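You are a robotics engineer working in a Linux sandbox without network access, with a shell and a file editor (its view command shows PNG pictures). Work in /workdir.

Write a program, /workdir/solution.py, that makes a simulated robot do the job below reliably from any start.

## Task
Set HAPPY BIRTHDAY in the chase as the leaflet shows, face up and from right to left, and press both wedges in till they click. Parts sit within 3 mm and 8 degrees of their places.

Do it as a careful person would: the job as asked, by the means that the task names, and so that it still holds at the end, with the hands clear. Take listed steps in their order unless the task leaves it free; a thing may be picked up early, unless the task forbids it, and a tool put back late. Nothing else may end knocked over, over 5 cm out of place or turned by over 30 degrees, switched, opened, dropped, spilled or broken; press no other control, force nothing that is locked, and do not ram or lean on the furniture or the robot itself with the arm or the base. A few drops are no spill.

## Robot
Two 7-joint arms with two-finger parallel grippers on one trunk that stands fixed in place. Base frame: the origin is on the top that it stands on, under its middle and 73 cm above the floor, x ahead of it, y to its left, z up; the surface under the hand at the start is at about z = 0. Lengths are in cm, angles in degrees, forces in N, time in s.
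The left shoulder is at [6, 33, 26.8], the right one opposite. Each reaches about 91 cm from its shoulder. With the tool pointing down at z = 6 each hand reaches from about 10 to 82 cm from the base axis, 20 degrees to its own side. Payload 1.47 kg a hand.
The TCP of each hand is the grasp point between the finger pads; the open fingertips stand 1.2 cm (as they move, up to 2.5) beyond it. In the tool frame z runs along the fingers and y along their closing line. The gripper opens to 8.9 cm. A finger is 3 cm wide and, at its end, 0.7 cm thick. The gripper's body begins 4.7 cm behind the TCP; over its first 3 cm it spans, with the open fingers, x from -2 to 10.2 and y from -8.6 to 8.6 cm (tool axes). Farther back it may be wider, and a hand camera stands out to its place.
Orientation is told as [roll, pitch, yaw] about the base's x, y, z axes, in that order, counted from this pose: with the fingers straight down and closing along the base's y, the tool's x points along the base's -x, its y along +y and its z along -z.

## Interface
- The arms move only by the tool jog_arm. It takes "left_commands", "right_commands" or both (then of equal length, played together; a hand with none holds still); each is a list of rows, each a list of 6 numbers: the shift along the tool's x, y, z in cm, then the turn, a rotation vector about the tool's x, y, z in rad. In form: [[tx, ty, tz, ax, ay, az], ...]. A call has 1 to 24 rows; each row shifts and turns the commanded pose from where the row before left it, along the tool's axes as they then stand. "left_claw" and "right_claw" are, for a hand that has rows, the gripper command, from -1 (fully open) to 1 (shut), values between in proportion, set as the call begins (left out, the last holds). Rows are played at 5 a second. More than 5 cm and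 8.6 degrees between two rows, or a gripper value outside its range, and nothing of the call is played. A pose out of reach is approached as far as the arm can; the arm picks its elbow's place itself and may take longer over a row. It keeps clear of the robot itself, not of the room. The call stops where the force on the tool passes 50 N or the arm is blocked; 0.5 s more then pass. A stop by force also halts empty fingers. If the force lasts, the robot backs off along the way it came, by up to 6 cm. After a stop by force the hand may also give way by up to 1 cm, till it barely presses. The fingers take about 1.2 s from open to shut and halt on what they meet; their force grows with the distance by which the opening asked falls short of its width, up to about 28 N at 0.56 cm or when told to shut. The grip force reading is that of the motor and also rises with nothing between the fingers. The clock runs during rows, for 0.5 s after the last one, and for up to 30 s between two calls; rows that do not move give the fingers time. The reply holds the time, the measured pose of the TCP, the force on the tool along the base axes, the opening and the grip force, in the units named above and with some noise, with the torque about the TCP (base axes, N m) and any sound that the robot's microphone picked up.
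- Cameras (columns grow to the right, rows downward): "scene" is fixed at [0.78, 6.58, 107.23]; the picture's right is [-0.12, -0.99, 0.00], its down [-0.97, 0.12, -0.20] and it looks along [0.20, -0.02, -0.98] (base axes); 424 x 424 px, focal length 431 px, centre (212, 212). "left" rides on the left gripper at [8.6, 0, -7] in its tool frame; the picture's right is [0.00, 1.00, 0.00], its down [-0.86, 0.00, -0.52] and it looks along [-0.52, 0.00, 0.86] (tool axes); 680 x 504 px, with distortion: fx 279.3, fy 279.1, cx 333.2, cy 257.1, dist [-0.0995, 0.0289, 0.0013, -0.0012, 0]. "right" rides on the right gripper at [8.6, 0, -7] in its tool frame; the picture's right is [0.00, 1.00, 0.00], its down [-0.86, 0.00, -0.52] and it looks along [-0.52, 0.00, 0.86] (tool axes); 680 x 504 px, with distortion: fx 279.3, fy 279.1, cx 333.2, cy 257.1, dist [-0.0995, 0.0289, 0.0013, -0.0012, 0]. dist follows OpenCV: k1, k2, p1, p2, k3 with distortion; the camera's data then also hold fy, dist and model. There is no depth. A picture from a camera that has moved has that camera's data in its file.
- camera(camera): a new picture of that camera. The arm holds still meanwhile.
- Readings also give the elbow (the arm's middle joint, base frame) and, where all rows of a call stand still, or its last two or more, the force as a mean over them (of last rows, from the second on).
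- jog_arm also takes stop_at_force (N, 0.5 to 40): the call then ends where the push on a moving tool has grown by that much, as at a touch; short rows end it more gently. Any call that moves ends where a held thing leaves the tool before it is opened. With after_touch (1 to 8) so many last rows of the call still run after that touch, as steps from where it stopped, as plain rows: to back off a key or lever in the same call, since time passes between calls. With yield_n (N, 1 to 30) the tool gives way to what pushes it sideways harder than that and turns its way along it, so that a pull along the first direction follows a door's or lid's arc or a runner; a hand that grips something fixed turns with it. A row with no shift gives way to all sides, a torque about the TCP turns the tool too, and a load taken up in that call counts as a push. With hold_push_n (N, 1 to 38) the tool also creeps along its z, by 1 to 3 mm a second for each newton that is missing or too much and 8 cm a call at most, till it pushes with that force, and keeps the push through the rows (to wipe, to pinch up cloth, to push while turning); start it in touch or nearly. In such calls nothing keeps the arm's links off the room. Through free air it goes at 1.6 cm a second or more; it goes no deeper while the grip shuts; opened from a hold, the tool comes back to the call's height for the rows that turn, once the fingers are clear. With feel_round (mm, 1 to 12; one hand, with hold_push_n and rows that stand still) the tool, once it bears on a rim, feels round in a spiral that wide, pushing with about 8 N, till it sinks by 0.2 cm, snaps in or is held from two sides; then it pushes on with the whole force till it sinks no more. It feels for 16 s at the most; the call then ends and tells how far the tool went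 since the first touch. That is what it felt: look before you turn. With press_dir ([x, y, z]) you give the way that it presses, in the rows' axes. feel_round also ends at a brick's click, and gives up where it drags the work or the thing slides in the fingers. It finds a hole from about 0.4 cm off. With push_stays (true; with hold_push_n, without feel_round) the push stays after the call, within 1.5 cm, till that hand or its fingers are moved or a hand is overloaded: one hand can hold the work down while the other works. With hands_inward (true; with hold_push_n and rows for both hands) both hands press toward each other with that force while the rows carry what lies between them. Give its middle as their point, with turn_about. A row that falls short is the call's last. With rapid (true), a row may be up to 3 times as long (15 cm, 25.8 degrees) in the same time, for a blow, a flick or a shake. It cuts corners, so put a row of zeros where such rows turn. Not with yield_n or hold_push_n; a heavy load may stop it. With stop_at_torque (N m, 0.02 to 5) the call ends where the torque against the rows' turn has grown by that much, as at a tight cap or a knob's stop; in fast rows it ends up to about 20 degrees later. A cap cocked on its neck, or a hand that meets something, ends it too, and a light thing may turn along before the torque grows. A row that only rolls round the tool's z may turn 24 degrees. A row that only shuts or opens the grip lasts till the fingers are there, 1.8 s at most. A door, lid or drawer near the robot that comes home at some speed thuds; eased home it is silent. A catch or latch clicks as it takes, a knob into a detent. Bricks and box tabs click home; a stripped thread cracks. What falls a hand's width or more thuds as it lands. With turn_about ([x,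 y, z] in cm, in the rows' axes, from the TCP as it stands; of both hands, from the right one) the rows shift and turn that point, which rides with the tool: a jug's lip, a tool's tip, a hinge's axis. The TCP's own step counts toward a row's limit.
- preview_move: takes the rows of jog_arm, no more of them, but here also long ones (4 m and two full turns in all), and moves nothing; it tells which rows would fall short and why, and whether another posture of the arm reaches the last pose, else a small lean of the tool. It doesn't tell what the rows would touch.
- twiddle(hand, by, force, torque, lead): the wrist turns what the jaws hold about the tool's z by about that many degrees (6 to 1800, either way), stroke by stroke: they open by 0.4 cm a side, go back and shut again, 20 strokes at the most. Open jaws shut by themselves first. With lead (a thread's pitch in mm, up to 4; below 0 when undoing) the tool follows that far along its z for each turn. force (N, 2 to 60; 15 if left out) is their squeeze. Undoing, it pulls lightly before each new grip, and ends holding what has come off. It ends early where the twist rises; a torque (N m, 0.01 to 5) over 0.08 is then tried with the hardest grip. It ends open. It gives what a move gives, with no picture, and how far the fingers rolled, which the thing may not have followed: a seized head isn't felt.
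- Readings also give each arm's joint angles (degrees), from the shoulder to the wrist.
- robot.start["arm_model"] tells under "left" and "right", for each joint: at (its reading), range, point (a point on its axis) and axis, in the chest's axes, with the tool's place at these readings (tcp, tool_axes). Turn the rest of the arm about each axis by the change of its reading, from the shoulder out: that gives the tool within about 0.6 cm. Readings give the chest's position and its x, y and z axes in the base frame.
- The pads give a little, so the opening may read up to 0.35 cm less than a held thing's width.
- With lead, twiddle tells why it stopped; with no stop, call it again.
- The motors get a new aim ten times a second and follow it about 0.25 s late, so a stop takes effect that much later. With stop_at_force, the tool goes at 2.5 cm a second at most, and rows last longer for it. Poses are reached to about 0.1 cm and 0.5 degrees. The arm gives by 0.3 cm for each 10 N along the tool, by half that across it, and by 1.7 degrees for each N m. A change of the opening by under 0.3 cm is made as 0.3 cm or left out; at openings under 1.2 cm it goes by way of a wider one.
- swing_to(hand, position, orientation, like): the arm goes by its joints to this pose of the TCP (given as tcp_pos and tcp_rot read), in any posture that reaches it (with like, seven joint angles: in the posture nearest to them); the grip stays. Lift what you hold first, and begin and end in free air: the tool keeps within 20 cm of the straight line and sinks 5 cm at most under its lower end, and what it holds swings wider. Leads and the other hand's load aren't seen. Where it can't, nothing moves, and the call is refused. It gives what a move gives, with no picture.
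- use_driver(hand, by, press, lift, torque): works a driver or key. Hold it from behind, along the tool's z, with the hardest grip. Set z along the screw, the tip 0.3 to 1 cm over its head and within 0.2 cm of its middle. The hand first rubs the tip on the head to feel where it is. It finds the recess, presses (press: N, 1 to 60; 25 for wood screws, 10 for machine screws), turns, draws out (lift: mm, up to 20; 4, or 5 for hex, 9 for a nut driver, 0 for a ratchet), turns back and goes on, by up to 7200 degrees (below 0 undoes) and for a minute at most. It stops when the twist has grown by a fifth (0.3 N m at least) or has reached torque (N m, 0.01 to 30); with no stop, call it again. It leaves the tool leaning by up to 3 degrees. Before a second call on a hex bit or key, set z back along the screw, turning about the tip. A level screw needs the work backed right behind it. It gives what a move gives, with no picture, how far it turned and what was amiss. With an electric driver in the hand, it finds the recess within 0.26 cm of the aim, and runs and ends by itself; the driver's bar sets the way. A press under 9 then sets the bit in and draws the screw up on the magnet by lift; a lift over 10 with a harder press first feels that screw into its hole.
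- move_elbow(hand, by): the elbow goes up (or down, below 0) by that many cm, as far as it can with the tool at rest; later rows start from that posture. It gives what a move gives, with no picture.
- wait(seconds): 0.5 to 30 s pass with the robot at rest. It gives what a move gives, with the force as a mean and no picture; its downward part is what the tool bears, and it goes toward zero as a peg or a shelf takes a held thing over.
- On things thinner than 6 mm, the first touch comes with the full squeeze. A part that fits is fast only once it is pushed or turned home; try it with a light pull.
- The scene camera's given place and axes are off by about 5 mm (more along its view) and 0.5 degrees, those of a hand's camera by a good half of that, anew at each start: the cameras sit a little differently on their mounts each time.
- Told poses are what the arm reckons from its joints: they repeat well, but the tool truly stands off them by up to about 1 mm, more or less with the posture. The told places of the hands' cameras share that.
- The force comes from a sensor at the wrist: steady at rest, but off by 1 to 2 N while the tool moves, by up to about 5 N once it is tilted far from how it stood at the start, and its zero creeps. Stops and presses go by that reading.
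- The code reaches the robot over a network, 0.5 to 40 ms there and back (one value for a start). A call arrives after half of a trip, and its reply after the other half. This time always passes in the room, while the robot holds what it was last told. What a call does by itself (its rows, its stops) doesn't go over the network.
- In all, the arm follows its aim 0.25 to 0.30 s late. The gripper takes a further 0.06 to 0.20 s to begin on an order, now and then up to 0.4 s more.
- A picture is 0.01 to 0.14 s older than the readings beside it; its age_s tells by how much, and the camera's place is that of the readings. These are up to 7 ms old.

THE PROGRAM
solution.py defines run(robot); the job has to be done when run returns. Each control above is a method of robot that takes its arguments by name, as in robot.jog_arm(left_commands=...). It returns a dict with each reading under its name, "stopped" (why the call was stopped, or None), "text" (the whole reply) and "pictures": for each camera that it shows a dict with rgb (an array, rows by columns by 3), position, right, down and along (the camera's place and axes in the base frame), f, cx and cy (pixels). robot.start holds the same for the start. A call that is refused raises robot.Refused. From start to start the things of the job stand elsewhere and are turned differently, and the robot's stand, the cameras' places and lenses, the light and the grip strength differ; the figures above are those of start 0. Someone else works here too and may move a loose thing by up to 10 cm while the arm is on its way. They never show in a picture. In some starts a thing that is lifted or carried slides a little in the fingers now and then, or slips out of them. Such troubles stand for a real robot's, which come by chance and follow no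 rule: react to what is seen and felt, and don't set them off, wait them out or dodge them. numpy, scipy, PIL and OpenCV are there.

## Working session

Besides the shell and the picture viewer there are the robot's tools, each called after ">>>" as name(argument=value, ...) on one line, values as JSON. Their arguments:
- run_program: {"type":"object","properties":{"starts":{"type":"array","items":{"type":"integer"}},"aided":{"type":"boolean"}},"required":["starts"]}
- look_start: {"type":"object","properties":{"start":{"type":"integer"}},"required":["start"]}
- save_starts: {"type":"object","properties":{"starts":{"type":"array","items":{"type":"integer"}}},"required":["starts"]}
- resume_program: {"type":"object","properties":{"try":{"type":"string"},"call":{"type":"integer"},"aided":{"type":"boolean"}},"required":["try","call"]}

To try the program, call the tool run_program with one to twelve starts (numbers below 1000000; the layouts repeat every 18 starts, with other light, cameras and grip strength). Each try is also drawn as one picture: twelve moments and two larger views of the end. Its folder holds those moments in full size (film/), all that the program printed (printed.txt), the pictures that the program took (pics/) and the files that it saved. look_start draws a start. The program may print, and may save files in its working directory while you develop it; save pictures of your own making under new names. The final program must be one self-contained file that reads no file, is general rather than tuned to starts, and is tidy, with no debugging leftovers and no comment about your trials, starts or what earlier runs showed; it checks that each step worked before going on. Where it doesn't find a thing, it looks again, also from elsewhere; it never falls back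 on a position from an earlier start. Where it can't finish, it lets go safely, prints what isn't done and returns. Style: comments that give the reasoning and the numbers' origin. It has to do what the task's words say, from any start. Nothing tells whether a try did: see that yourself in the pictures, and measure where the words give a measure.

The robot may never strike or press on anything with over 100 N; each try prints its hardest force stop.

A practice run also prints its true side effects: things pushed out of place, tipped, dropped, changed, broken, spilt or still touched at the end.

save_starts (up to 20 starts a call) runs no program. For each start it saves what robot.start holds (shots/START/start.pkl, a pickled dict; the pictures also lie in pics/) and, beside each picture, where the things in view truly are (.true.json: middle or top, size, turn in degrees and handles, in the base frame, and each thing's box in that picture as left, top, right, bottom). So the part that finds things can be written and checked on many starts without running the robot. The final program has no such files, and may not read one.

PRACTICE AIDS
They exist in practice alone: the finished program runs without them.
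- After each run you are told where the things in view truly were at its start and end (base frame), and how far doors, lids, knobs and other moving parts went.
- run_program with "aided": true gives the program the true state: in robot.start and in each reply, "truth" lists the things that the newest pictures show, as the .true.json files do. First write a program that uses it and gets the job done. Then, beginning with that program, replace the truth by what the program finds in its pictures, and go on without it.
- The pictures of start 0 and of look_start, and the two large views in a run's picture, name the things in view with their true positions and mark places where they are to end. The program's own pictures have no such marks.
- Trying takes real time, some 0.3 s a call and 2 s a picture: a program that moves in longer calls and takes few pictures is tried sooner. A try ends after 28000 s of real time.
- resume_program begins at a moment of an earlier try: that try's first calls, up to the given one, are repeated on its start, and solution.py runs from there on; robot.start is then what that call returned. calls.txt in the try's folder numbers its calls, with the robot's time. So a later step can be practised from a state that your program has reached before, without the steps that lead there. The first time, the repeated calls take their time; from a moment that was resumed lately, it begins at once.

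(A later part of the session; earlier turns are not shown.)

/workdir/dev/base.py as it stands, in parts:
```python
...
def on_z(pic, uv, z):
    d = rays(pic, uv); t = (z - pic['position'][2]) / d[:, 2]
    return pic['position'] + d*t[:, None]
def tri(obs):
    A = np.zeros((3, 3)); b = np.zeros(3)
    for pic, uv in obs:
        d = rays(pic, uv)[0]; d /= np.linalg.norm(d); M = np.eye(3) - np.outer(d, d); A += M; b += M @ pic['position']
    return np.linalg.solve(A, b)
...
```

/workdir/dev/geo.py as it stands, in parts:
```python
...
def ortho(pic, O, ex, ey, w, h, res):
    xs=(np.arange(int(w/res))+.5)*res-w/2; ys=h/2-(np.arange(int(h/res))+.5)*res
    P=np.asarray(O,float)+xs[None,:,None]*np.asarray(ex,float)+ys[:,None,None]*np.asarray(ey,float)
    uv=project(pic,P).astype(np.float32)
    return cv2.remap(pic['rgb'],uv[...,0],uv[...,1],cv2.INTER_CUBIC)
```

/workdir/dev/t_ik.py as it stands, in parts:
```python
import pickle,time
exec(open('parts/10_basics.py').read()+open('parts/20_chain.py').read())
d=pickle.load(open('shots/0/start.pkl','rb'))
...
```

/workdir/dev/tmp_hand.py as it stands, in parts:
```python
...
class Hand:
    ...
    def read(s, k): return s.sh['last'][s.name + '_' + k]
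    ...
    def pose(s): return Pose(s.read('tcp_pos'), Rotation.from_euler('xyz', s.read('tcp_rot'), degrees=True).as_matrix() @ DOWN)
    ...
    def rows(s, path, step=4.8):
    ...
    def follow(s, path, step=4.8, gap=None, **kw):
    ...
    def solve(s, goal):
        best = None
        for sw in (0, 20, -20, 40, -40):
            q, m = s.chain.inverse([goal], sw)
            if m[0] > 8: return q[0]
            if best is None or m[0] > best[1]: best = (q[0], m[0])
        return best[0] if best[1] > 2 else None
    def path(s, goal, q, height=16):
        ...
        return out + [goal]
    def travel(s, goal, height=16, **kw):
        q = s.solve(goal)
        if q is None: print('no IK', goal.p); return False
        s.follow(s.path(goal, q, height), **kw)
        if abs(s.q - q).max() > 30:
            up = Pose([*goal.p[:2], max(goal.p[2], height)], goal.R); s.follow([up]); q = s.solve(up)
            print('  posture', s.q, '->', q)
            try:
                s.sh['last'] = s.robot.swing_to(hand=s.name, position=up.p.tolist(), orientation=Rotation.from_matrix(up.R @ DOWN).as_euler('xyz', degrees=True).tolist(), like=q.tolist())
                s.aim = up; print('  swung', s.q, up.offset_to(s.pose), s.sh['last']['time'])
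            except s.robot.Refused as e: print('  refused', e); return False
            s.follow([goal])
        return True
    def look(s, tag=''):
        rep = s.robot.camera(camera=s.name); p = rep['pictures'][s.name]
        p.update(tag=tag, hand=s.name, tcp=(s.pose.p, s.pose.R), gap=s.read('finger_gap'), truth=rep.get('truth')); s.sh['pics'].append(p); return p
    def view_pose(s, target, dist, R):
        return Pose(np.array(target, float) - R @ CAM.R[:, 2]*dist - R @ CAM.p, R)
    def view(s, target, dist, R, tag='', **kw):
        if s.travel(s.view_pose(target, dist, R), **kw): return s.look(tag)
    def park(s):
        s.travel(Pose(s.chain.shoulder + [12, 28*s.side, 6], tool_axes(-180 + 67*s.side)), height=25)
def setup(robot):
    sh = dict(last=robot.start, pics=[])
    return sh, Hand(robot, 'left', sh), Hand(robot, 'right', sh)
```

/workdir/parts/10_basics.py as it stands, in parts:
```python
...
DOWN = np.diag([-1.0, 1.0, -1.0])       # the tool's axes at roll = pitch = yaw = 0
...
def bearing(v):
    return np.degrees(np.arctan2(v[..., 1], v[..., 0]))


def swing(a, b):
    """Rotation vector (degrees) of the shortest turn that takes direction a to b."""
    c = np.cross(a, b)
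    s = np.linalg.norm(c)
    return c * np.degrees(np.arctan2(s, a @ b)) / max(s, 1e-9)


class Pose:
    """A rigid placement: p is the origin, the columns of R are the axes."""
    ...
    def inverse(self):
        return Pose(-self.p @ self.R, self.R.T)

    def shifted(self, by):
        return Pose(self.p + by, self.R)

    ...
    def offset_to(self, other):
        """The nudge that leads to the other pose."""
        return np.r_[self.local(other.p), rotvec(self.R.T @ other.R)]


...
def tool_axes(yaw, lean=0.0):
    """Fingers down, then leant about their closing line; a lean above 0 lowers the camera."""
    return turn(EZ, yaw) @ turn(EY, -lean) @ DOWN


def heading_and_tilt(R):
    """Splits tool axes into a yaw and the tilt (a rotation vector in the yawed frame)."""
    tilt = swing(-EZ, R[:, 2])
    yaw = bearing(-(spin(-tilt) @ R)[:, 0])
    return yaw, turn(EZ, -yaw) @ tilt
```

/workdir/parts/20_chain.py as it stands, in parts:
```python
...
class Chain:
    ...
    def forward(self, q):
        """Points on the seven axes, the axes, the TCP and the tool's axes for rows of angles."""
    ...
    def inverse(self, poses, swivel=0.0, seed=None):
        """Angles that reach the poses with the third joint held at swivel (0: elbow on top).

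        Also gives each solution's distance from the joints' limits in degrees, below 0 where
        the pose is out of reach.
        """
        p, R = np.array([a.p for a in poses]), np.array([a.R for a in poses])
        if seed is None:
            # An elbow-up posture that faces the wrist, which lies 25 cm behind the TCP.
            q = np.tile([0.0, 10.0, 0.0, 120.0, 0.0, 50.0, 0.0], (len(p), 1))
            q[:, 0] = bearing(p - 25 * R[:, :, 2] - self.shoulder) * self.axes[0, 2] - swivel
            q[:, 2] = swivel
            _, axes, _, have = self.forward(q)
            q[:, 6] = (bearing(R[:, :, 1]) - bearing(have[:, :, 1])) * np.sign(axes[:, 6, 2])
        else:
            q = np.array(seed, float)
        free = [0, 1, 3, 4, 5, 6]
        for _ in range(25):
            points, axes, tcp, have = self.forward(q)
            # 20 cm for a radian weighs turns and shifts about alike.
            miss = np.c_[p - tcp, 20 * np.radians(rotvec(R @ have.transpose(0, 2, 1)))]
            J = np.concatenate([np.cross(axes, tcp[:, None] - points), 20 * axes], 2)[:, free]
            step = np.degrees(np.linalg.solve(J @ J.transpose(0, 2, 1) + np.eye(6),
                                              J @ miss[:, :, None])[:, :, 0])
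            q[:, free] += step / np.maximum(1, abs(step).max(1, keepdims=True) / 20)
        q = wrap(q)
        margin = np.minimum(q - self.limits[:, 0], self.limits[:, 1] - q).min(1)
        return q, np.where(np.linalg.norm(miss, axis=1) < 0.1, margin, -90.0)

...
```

```bash
cd /workdir; sed 's/np.float64//; s/array//; s/\[.stopped.*//; s/right hand would fall short//; s/the commanded.*//' runs/006_start18/printed.txt | cut -c1-215; python3 - <<'EOF'
import pickle, numpy as np, cv2
P={p['tag']:p for p in pickle.load(open('/workdir/runs/006_start18/pics.pkl','rb'))}
def f(p): return cv2.rotate(p['rgb'][:,:,::-1],cv2.ROTATE_180)
import glob
fl=sorted(glob.glob('/workdir/runs/006_start18/film/*')); print(fl[-4:])
im=np.vstack([np.hstack([f(P['room_left']),f(P['room_right'])]),np.hstack([f(P['post']),cv2.resize(cv2.imread(fl[-1]),(680,504))])])
cv2.imwrite('/workdir/tmp/a.png',im)
EOF
```

```text
left 3.6 [30.   43.63 33.99] dev [ 0.04  0.01 -0.   -0.17 -0.1  -0.15] [  23  -45  -52  126    5   98 -105] 
left 4.3 [30.   43.63 33.99] dev [ 0.06 -0.01 -0.   -0.24 -0.1  -0.08] [  23  -45  -52  126    5   98 -105] 
  posture [  23.3  -44.7  -51.8  125.7    4.7   97.9 -105. ] -> [ -49.58  -21.74    0.    123.59   26.12  108.76 -137.92]
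  swung [ -46.3  -21.7   -2.7  123.7   25.8  108.3 -137.1] [ 0.01 -0.03  0.02  0.1   0.2  -0.  ] 6.5
left 7.2 [30.   43.63 33.99] dev [ 0.01 -0.01 -0.    0.1   0.1  -0.  ] [ -46  -22   -3  124   26  108 -137] 
left 13.7 [12.74 -2.69 33.63] dev [0.   0.03 0.01 0.05 0.2  0.26] [-12 -54  68 104  20 104  98] 
left 14.5 [12.74 -2.69 33.63] dev [ 0.03  0.02  0.02 -0.    0.1   0.35] [-12 -54  68 104  20 104  98] 
  posture [-11.8 -54.2  68.4 104.1  19.5 104.3  97.5] -> [ 92.24  -4.17   0.   104.35 -18.36 103.65 141.66]
  swung [ 88.   -4.1   4.1 104.3 -18.1 103.6 141.2] [-0.01  0.01  0.02  0.05  0.    0.26] 17.2
left 17.9 [12.74 -2.69 33.63] dev [-0.   -0.    0.    0.05 -0.1   0.26] [ 88  -4   4 104 -18 104 141] 
right 21.4 [ 31.57 -45.67  33.97] dev [0. 0. 0. 0. 0. 0.] [   5  -23  -42  118   13  103 -128] stopped in row 15 (right hand): the arm was blocked; 
right 22.3 [ 31.57 -45.57  34.05] dev [0. 0. 0. 0. 0. 0.] [   5  -23  -42  118   14  104 -128] stopped in row 1 (right hand): the arm was blocked (forearm on something outside); 
  posture [   5.1  -23.1  -42.3  118.2   13.6  103.6 -127.8] -> [ -54.22  -14.02    0.    116.34   23.62  110.25 -142.49]
  swung [  -1.3  -22.2  -37.7  118.4   14.8  104.2 -129.3] [ 2.43  1.23  1.7   3.78 -2.8  -4.61] 23.4
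right 24.1 [ 30.   -48.63  33.99] dev [ 2.43  1.23  1.7   3.79 -2.7  -4.61] [  -1  -22  -38  118   15  104 -129] 
right 26.1 [ 31.23 -45.67  34.26] dev [0. 0. 0. 0. 0. 0.] [   4  -24  -42  119   13  104 -127] stopped in row 2 (right hand): the arm was blocked (forearm on something outside); 
right 29.4 [38. -6. 20.] dev [ 0.   -0.08 -0.09  0.1   0.1  -0.1 ] [-18 -14  55 130  14  59  29] 
  posture [-17.6 -14.1  55.  129.9  13.5  58.8  29.4] -> [ 40.19  -7.79   0.   130.3    0.    57.5   40.19]
  swung [ 38.1  -7.8   1.9 130.3   0.6  57.4  39.5] [ 0.04 -0.01  0.02  0.2  -0.1  -0.1 ] 31.2
right 32.0 [38. -6. 20.] dev [ 0.04  0.   -0.01  0.2  -0.1  -0.1 ] [ 38  -8   2 130   1  57  40] 
no IK [ 38.   -14.71  30.47]
right 33.6 [38. -6. 20.] dev [ 0.04  0.    0.    0.2  -0.1  -0.1 ] [ 38  -8   2 130   1  57  40] 
right 37.0 [38. -6. 20.] dev [-0.03 -0.01  0.04  0.    0.    0.2 ] [ 31  -8   9 130   1  58 129] 
right 38.5 [38. -6. 20.] dev [-0.03 -0.01  0.04  0.    0.    0.1 ] [ 31  -8   9 130   1  58 129] 
right 39.9 [38. -6. 20.] dev [-0.03 -0.01  0.04  0.    0.    0.1 ] [ 31  -8   9 130   1  58 129] 
left 41.7 [ 38.   -10.97  20.4 ] dev [ 12.18 -19.97   0.17 -22.32 -21.87  22.92] [ 84   7   2  97 -20 106 143] 
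left 43.2 [ 38.   -19.39  49.31] dev [ -8.24 -19.88  22.37 -22.25 -21.87  22.85] [ 84   7   1  97 -20 106 143] 
right 46.6 [38. -6. 20.] dev [ 0.01 -0.03  0.02 -0.1   0.2   0.1 ] [ 35  -8   5 130   0  57  40] 
left 52.8 [18.01 60.99 32.8 ] dev [-0.05  0.02 -0.1  -0.    0.1   0.2 ] [ 36 -82 -41 124 -50 123  62] 
left 53.5 [18.01 60.99 32.8 ] dev [-0.05  0.02 -0.1  -0.    0.1   0.2 ] [ 36 -82 -41 124 -50 123  62] 
  posture [ 35.8 -82.1 -40.7 124.1 -50.5 123.   62.4] -> [-66.79 -34.11   0.   131.19   0.01  82.92   0.21]
  swung [-66.2 -34.3  -0.3 131.3  -0.3  82.8   0.6] [-0.02  0.03 -0.01  0.1   0.2  -0.  ] 56.3
left 57.0 [18.01 60.99 32.8 ] dev [-0.02  0.03  0.    0.1   0.2  -0.  ] [-66 -34   0 131   0  83   1] 
right 60.4 [ 34. -20.  16.] dev [ 0.01 -0.04  0.    0.    0.1  -0.1 ] [ 42 -28 -17 154 -10  53 -57] 
PREV [ 32. -33.   5.] ((-0.0), ([0., 0., 0.])) [-32. -23.  40. 170.  29.  31. 160.] 14 every row is in reach 
PREV [ 32. -33.   5.] ((-89.99999999999999), ([0., 0., 0.])) [  0. -19.   0. 171.  -0.  28. -90.] 4 every row is in reach 
PREV [ 32. -33.   5.] ((-180.0), ([0., 0., 0.])) [  0. -19.   0. 171.  -0.  28.   0.] 6 every row is in reach 
PREV [ 30. -33.   5.] ((-0.0), ([0., 0., 0.])) [-30. -28.  40. 173.  33.  34. 158.] 14 every row is in reach 
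PREV [ 30. -33.   5.] ((-89.99999999999999), ([0., 0., 0.])) [ -30.  -28.   40.  173.   33.   34. -112.] 4 every row is in reach 
PREV [ 30. -33.   5.] ((-180.0), ([0., 0., 0.])) [-30. -28.  40. 173.  33.  34. -22.] 6 every row is in reach 
PREV [ 28.5 -33.    5. ] ((-0.0), ([0., 0., 0.])) [-28. -33.  40. 176.  36.  36. 157.] 14 every row is in reach 
PREV [ 28.5 -33.    5. ] ((-89.99999999999999), ([0., 0., 0.])) [ -28.  -33.   40.  176.   36.   36. -113.] 4 every row is in reach 
PREV [ 28.5 -33.    5. ] ((-180.0), ([0., 0., 0.])) [-28. -33.  40. 176.  36.  36. -23.] 6 every row is in reach 
PREV [ 26. -33.   5.] noIK -159.8841162157887
PREV [ 26. -33.   5.] noIK -159.87025360688818
PREV [ 22. -33.   5.] noIK -90.0
PREV [ 22. -33.   5.] noIK -90.0
PREV [ 19. -33.   5.] noIK -145.32484091543404
PREV [ 19. -33.   5.] noIK -145.3143778909756
PREV [ 19. -33.   5.] noIK -90.0
PREV [ 19. -33.   5.] noIK -90.0
PREV [ 16.6 -33.    5. ] noIK -90.0
PREV [ 16.6 -33.    5. ] noIK -90.0
PREV [ 16.6 -33.    5. ] noIK -90.0
PREV [ 16.6 -33.    5. ] noIK -90.0
PREV [20. 33.  5.] ((-0.0), ([0., 0., 0.])) [  78.   53.    0.   68.    0.   59. -102.] 7 : row 5, 6, 7 (row 5: the arm would meet the other arm; short by 6.5 cm and 10.0 degrees; no clear posture reaches the last p
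PREV [20. 33.  5.] ((-89.99999999999999), ([0., 0., 0.])) [ 78.  53.   0.  68.   0.  59. -12.] 7 : row 5, 6, 7 (row 5: the arm would meet the other arm; short by 2.3 cm and 0.0 degrees; no clear posture reaches the 
PREV [24. 33.  5.] ((-0.0), ([0., 0., 0.])) [  75.   55.    0.   64.    0.   61. -105.] 7 : row 5, 6, 7 (row 5: the arm would meet the other arm; short by 5.1 cm and 8.0 degrees; no clear posture reaches the last po
PREV [24. 33.  5.] ((-89.99999999999999), ([0., 0., 0.])) [ 75.  55.   0.  63.   0.  61. -15.] 7 every row is in reach 
PREV [18. 20.  5.] ((-0.0), ([0., 0., 0.])) [  77.   28.    0.  111.   -0.   41. -103.] 6 : row 5, 6 (row 5: the arm would meet the other arm; short by 1.2 cm and 3.0 degrees; no clear posture reaches the last pose 
PREV [18. 20.  5.] ((-89.99999999999999), ([0., 0., 0.])) [ 77.  28.   0. 111.  -0.  41. -13.] 6 : row 5, 6 (row 5: the arm would meet the other arm; short by 3.8 cm and 0.0 degrees; no clear posture reaches the las
PREV [10. 10.  5.] ((-0.0), ([0., 0., 0.])) [ 85.  11.   0. 137.  -0.  32. -95.] 6 every row is in reach 
PREV [10. 10.  5.] ((-89.99999999999999), ([0., 0., 0.])) [ 85.  11.   0. 137.  -0.  32.  -5.] 6 every row is in reach 
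PREV [12.  0.  5.] ((-0.0), ([0., 0., 0.])) [  80.   -4.    0.  156.   -0.   28. -100.] 6 every row is in reach 
PREV [12.  0.  5.] ((-89.99999999999999), ([0., 0., 0.])) [ 80.  -4.   0. 156.  -0.  28. -10.] 5 every row is in reach 
PREV [ 8. -8.  5.] ((-0.0), ([0., 0., 0.])) [ 85. -21.   0. 173.  -0.  29. -95.] 6 every row is in reach 
PREV [ 8. -8.  5.] ((-89.99999999999999), ([0., 0., 0.])) [ 85. -21.   0. 173.  -0.  29.  -5.] 5 every row is in reach 
right 66.4 [ 22.07 -57.28  31.69] dev [0. 0. 0. 0. 0. 0.] [-14 -44 -25 135 -24  87  11] stopped in row 22 (right hand): the force on the tool passed its limit at 71 N (the readings are from after the stop); 
right 67.6 [ 21.52 -57.21  31.69] dev [0. 0. 0. 0. 0. 0.] [-16 -45 -23 136 -25  87  14] stopped in row 4 (right hand): the force on the tool passed its limit at 76 N (the readings are from after the stop); 
  posture [-15.8 -44.6 -22.9 136.3 -24.9  87.2  13.6] -> [-66.78 -34.09   0.   131.19   0.    82.91   0.22]
  swung [-38.8 -41.2  -7.5 137.  -15.8  84.2   4.4] [ -2.63  -3.93   0.67 -10.49   2.45 -19.79] 68.9
right 69.7 [ 18.01 -61.01  32.8 ] dev [ -2.7   -4.05   0.66  -8.88   1.7  -17.84] [-39 -41  -8 136 -14  84   5] 
['/workdir/runs/006_start18/film/08_52s.png', '/workdir/runs/006_start18/film/09_60s.png', '/workdir/runs/006_start18/film/10_66s.png', '/workdir/runs/006_start18/film/11_70s.png']
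```

View /workdir/tmp/a.png

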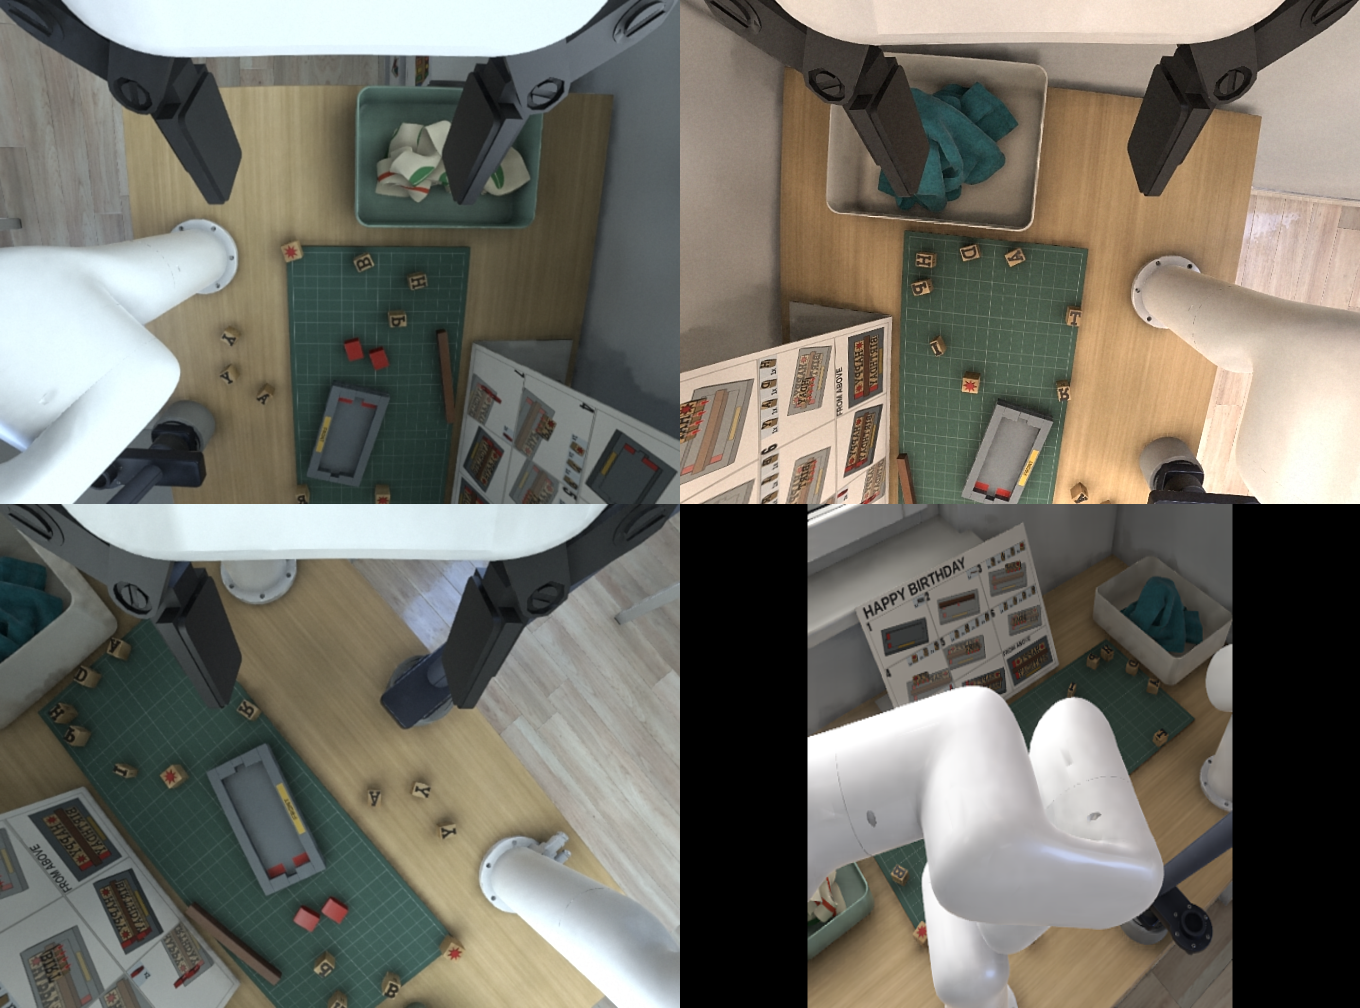

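```bash
cd /workdir; sed -i 's/turn(EY, -lean) @ DOWN/turn(EY, lean) @ DOWN/' parts/10_basics.py
python3 - <<'EOF'
import sys; sys.path.insert(0,'dev')
from geo import *
np.set_printoptions(precision=1,suppress=True,linewidth=200)
P={p['tag']:p for p in pickle.load(open('/workdir/runs/006_start18/pics.pkl','rb'))}
L,R,O=P['room_left'],P['room_right'],P['post']
def u(x,y,ox=0,oy=0): return (679-(x-ox),503-(y-oy))
print('mat',on_z(L,[u(288,246),u(470,248)],.9),on_z(R,[u(905,230,680),u(1091,247,680)],.9))
print('table',on_z(L,[u(124,86),u(613,95)],0),on_z(R,[u(784,66,680),u(1261,117,680)],0))
print('wall foot',on_z(R,[u(1225,189,680),u(1355,204,680)],-73), on_z(R,[u(1255,189,680)],-65))
print('leaflet foot',on_z(L,[u(474,339)],0),on_z(R,[u(891,318,680)],0))
d=pickle.load(open('shots/0/start.pkl','rb'))['pictures']
print('right bin corners',tri([(R,u(1030,225,680)),(d['right'],(112,121))]),tri([(R,u(832,208,680)),(d['right'],(140,304))]))
print('left bin corners',tri([(L,u(359,222)),(d['left'],(480,13))]),tri([(L,u(531,223)),(d['left'],(440,269))]))
for z in (6,8,10,12): print(z,on_z(R,[u(1030,226,680),u(832,210,680),u(1045,68,680)],z).ravel(),on_z(L,[u(357,224),u(533,225),u(357,90)],z).ravel())
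print('post plate',tri([(L,u(204,455)),(O,u(382,703,0,504))]),tri([(L,u(204,488)),(O,u(407,729,0,504))]))
print('post foot',on_z(L,[u(215,425),u(185,402)],0),on_z(R,[u(1141,465,680),u(1170,437,680)],0))
print('base foot',on_z(L,[u(239,255),u(205,219)],0))
print(list(P))
def f(p): return cv2.resize(p['rgb'][:,:,::-1],None,fx=.66,fy=.66,interpolation=cv2.INTER_AREA)
cv2.imwrite('tmp/a.png',np.hstack([f(P[t]) for t in ('side2.7','front2.7near','side far')]))
EOF
```

```text
mat [[20.8 34.6  0.9]
 [50.3 34.3  0.9]] [[ 50.  -38.8   0.9]
 [ 20.1 -39.2   0.9]]
table [[-5.6 60.3  0. ]
 [73.3 59.2  0. ]] [[ 73.  -63.5   0. ]
 [ -6.  -63.5   0. ]]
wall foot [[ -54.2  -64.2  -73. ]
 [-117.5  -64.8  -73. ]] [[-61.7 -64.4 -65. ]]
leaflet foot [[52.9 17.7  0. ]] [[ 52.2 -23.4   0. ]]
right bin corners [ 30.8 -41.6   0.4] [ 57.3 -41.5   8.6]
left bin corners [31.9 38.8  6.5] [54.7 39.   8.9]
6 [ 30.2 -41.7   6.   59.  -41.1   6.   30.5 -63.3   6. ] [31.6 38.5  6.  57.3 38.5  6.  31.5 56.4  6. ]
8 [ 30.3 -41.8   8.   57.6 -41.2   8.   30.5 -62.3   8. ] [31.6 38.7  8.  55.9 38.7  8.  31.4 55.7  8. ]
10 [ 30.3 -41.8  10.   56.2 -41.3  10.   30.5 -61.2  10. ] [31.5 38.8 10.  54.5 38.8 10.  31.4 54.9 10. ]
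12 [ 30.4 -41.9  12.   54.7 -41.4  12.   30.6 -60.2  12. ] [31.4 39.  12.  53.1 39.  12.  31.3 54.2 12. ]
post plate [ 6.1 -1.6  6.2] [ 9.3  2.2 14.7]
post foot [[ 4.7 -0.9  0. ]
 [-0.7  4.   0. ]] [[ 4.3  1.4  0. ]
 [-0.2 -5.   0. ]]
base foot [[12.3 32.9  0. ]
 [ 6.9 38.9  0. ]]
['room_left', 'post', 'room_right', 'side8.9', 'front8.9', 'front4.5', 'front2.7', 'front2.7near', 'front far', 'side far']Traceback (most recent call last):
  File "<stdin>", line 20, in <module>
KeyError: 'side2.7'
```

```bash
cd /workdir; python3 - <<'EOF'
s=open('dev/tmp_hand.py').read()
a=s.index("    def travel(s"); b=s.index("    def look(s")
s=s[:a]+'''    def swing(s, up, q):
        try:
            s.sh['last'] = s.robot.swing_to(hand=s.name, position=up.p.tolist(), orientation=Rotation.from_matrix(up.R @ DOWN).as_euler('xyz', degrees=True).tolist(), like=q.tolist())
        except s.robot.Refused as e:
            print('  refused', up.p, q, e); return False
        s.aim = up; d = up.offset_to(s.pose)
        if s.verbose or s.sh['last']['stopped'] or abs(s.q-q).max() > 10 or abs(d).max() > .7: print('  swung', s.name, s.sh['last']['time'], up.p, d, (s.q - q).round(), s.sh['last']['stopped'])
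        return True
    def travel(s, goal, height=16, **kw):
        up = Pose([*goal.p[:2], max(goal.p[2], height)], goal.R)
        q = s.solve(goal)
        if q is None: print('no IK', goal.p); return False
        q = s.chain.inverse([up], seed=[q])[0][0]
        if s.aim.p[2] < height - .01: s.follow([Pose([*s.aim.p[:2], height], s.aim.R)])
        if not s.swing(up, q): return False
        if up.p[2] > goal.p[2] or kw: s.follow([goal], **kw)
        return True
'''+s[b:]
a=s.index("    def park(s"); b=s.index("def setup")
s=s[:a]+'''    def park(s):
        q = np.array([[0, -35, 0, 100, 0, 100, 0.]]); _, _, p, R = s.chain.forward(q)
        if s.aim.p[2] < 20: s.follow([Pose([*s.aim.p[:2], 20], s.aim.R)])
        s.swing(Pose(p[0], R[0]), q[0])
'''+s[b:]
open('dev/tmp_hand.py','w').write(s)
s=open('parts/20_chain.py').read()
s=s.replace('''            q[:, 0] = bearing(p - 25 * R[:, :, 2] - self.shoulder) * self.axes[0, 2] - swivel''','''            q[:, 0] = bearing(p - 25 * R[:, :, 2] - self.shoulder) * self.axes[0, 2] - swivel''')
open('parts/20_chain.py','w').write(s)
EOF
cat parts/10_basics.py parts/20_chain.py dev/tmp_hand.py > solution.py; cat >> solution.py <<'EOF'
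def run(robot):
    sh, L, R = setup(robot)
    R.park()
    L.view([3, 0, 12], 26, tool_axes(-120, -35), 'post')
    L.park()
    R.travel(Pose([38, -6, 20], tool_axes(-180)), gap=2.7)
    L.view([38, -6, 23], 20, tool_axes(-90, -59), 'side2.7')
    R.follow([R.aim], gap=8.9); L.look('side8.9')
    R.travel(Pose([38, -6, 20], tool_axes(-270))); L.look('front8.9')
    R.follow([R.aim], gap=4.5); L.look('front4.5')
    R.follow([R.aim], gap=2.7); L.look('front2.7')
    L.follow([L.view_pose([38, -6, 19], 15, tool_axes(-90, -59))]); L.look('front2.7near')
    L.follow([L.view_pose([38, -6, 36], 32, tool_axes(-90, -59))]); L.look('front far')
    R.travel(Pose([38, -6, 20], tool_axes(-180))); L.look('side far')
    L.park(); print('parked', L.pose.p)
    def prev(goal):
        up = goal.shifted([0, 0, 11])
        q = R.solve(goal); m = R.chain.inverse([goal])[1][0]
        if q is None: print('PREV', goal.p, 'noIK', m); return
        R.verbose = False
        if not R.travel(up): return
        r = robot.preview_move(right_commands=R.rows([goal]))
        print('PREV', goal.p, np.round(heading_and_tilt(goal.R)[0]), heading_and_tilt(goal.R)[1].round(), q.round(), r['text'][:150])
    for r, lean in ((20, 15), (16, 25), (13, 30), (13, 40), (10.6, 35), (10.6, 50)):
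        prev(Pose([6+r, -33, 5], tool_axes(-180, -lean))); prev(Pose([6+r, -33, 5], tool_axes(0, lean)))
    for p in ([20, 33], [24, 33], [18, 20], [14, 15]):
        for yaw in (-90, -180): prev(Pose([*p, 5], tool_axes(yaw)))
    R.travel(Pose([38, -6, 20], tool_axes(-180)))
    R.park()
    L.view([6, -33, 35], 55, tool_axes(-110, -59), 'arm')
    pickle.dump(sh['pics'], open('pics.pkl', 'wb'))
EOF
```

```text
(no output)
```

>>> run_program(starts=[0])

```text
start 0: the program ran to its end; ended at 79 s after 61 calls; force stops 0; side effects: none; picture: runs/007_start0/film.png
truly, at the start (base frame, cm): type chase middle [30.4, -0.1, 1.9], turned -104.0 degrees; spacing bar middle [47.9, 11.7, 1.6], turned -80.0 degrees; star block middle [37.5, -14.5, 2.1], turned 178.0 degrees; letter h block middle [41.5, 29.7, 2.1], turned -77.0 degrees; letter a block middle [15.8, 7.9, 1.2], turned -41.0 degrees; letter p block middle [38.6, 23.2, 2.1], turned 95.0 degrees; letter p block middle [46.5, -30.3, 2.1], turned -71.0 degrees; letter y block middle [10.4, 19.2, 1.2], turned -121.0 degrees; star block middle [21.8, 34.4, 2.1], turned -71.0 degrees; letter b block middle [32.9, 32.7, 2.1], turned -65.0 degrees; letter i block middle [43.4, -20.5, 2.1], turned 28.0 degrees; letter r block middle [21.8, -14.6, 2.1], turned 15.0 degrees; letter t block middle [21.8, -28.0, 2.1], turned 178.0 degrees; letter h block middle [46.1, -34.8, 2.1], turned 89.0 degrees; letter d block middle [39.1, -36.7, 2.1], turned -70.0 degrees; letter a block middle [32.1, -36.7, 2.1], turned -58.0 degrees
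truly, at the end (base frame, cm): type chase middle [30.4, -0.1, 1.9], turned -104.0 degrees; spacing bar middle [47.9, 11.7, 1.6], turned -80.0 degrees; star block middle [37.5, -14.5, 2.1], turned 178.0 degrees; letter h block middle [41.5, 29.7, 2.1], turned -77.0 degrees; letter a block middle [15.8, 7.9, 1.2], turned -41.0 degrees; letter p block middle [38.6, 23.2, 2.1], turned 95.0 degrees; letter p block middle [46.5, -30.3, 2.1], turned -71.0 degrees; letter y block middle [10.4, 19.2, 1.2], turned -121.0 degrees; star block middle [21.8, 34.4, 2.1], turned -71.0 degrees; letter b block middle [32.9, 32.7, 2.1], turned -65.0 degrees; letter i block middle [43.4, -20.5, 2.1], turned 28.0 degrees; letter r block middle [21.8, -14.6, 2.1], turned 15.0 degrees; letter t block middle [21.8, -28.0, 2.1], turned 178.0 degrees; letter h block middle [46.1, -34.8, 2.1], turned 89.0 degrees; letter d block middle [39.1, -36.7, 2.1], turned -70.0 degrees; letter a block middle [32.1, -36.7, 2.1], turned -58.0 degrees
5 -0.   -0.28 -0.1  -0.1 ] [ 0.  0. -0.  0.  0.  0.  0.] None
parked [34.94 33.05 53.43]
PREV [ 26. -33.   5.] -180.0 [  0. -15.   0.] [ -0. -20.   0. 169.   0.  46.  -0.] every row is in reach
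PREV [ 26. -33.   5.] -0.0 [ 0. 15.  0.] [-34. -25.  40. 169.  22.  49. 164.] every row is in reach
PREV [ 22. -33.   5.] -180.0 [ -0. -25.   0.] [ -0. -19.   0. 168.  -0.  55.  -0.] every row is in reach
PREV [ 22. -33.   5.] -0.0 [ 0. 25.  0.] [-35. -23.  40. 168.  17.  57. 166.] every row is in reach
PREV [ 19. -33.   5.] -180.0 [  0. -30.   0.] [ -0. -20.   0. 170.  -0.  60.  -0.] every row is in reach
  refused [ 19. -33.  16.] [-42.33 -49.99  40.   160.16  18.76  92.88 154.09] it found no way there; nothing moved
PREV [ 19. -33.   5.] -180.0 [ -0. -40.   0.] [ -0.  -7.   0. 162.  -0.  65.  -0.] every row is in reach
PREV [ 19. -33.   5.] noIK -4.99814365467455
PREV [ 16.6 -33.    5. ] -180.0 [  0. -35.   0.] [ -0. -18.   0. 171.  -0.  63.  -0.] right hand would fall short: row 2, 3 (row 2: the arm would meet the robot's body; short by 1.8 cm and 0.0 degrees; no clear posture reaches the last 
  refused [ 16.6 -33.   16. ] [-41.49 -49.77  40.   161.32  16.92  96.28 154.38] it found no way there; nothing moved
PREV [ 16.6 -33.    5. ] -180.0 [  0. -50.   0.] [ -0.   0.   0. 159.  -0.  70.  -0.] right hand would fall short: row 2, 3 (row 2: the arm would meet the robot's body; short by 1.5 cm and 0.0 degrees; no clear posture reaches the last 
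PREV [ 16.6 -33.    5. ] noIK -4.999090702280398
PREV [20. 33.  5.] -90.0 [0. 0. 0.] [ 78.  53.   0.  68.  -0.  59. -12.] right hand would fall short: row 3 (row 3: the arm would meet the robot's body; short by 0.3 cm and 0.0 degrees; no clear posture reaches the last pos
PREV [20. 33.  5.] -180.0 [0. 0. 0.] [78. 53.  0. 68. -0. 59. 78.] every row is in reach
PREV [24. 33.  5.] -90.0 [0. 0. 0.] [ 75.  55.   0.  64.  -0.  61. -15.] every row is in reach
PREV [24. 33.  5.] -180.0 [0. 0. 0.] [75. 55.  0. 64. -0. 61. 75.] every row is in reach
PREV [18. 20.  5.] -90.0 [0. 0. 0.] [ 77.  28.   0. 111.  -0.  41. -13.] every row is in reach
PREV [18. 20.  5.] -180.0 [0. 0. 0.] [ 77.  28.   0. 111.  -0.  41.  77.] every row is in reach
PREV [14. 15.  5.] -90.0 [0. 0. 0.] [ 81.  19.   0. 125.  -0.  36.  -9.] every row is in reach
PREV [14. 15.  5.] -180.0 [0. 0. 0.] [ 81.  19.   0. 125.  -0.  36.  81.] every row is in reach
  swung left 79.3 [21.24  8.88 38.64] [ 0.01  0.01 -0.02 -0.16 -0.    0.21] [-0. -0.  0.  0.  0. -0. -0.] None
```

```bash
cd /workdir; python3 - <<'EOF'
import sys; sys.path.insert(0,'dev')
from geo import *
P={p['tag']:p for p in pickle.load(open('runs/007_start0/pics.pkl','rb'))}
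def grid(p,O,ex,w,h,res,z0,step=1):
    im=ortho(p,O,ex,[0,0,1],w,h,res); im=(255*(im/255.)**.65).astype(np.uint8)[:,:,::-1].copy()
    for x in np.arange(-int(w/2/step),int(w/2/step)+1)*step:
        c=int((x+w/2)/res); cv2.line(im,(c,0),(c,im.shape[0]),(0,0,255) if x==0 else (0,200,255),1) if abs(x)%(2*step)==0 else None; cv2.putText(im,f'{x:g}',(c,12),0,.4,(255,0,0)) if abs(x)%(2*step)==0 else None
    for z in np.arange(-50,80,2*step):
        r=int((O[2]+h/2-z0-z)/res)
        if 0<=r<im.shape[0]: cv2.line(im,(0,r),(im.shape[1],r),(0,0,255) if z==0 else (0,200,255),1); cv2.putText(im,f'{z:g}',(0,r),0,.4,(255,0,0))
    return im
a=grid(P['front2.7near'],[38,-4.5,22],[-1,0,0],13,10,.02,20)
b=grid(P['front8.9'],[38,-4.5,24],[-1,0,0],20,15.39,.03078,20)
c=grid(P['side far'],[38,-6,35],[-1,0,0],39,39,.06,20,2)
d=grid(P['front far'],[38,-6,35],[-1,0,0],39,39,.06,20,2)
cv2.imwrite('tmp/a.png',np.vstack([np.hstack([a[:499,:649],b[:499,:649]]),np.hstack([c[:650,:649],d[:650,:649]])]))
cv2.imwrite('tmp/b.png',cv2.resize(np.hstack([cv2.rotate(P[t]['rgb'][:,:,::-1],cv2.ROTATE_180) for t in ('post','arm')]),None,fx=.8,fy=.8,interpolation=cv2.INTER_AREA))
EOF
```

```text
(no output)
```

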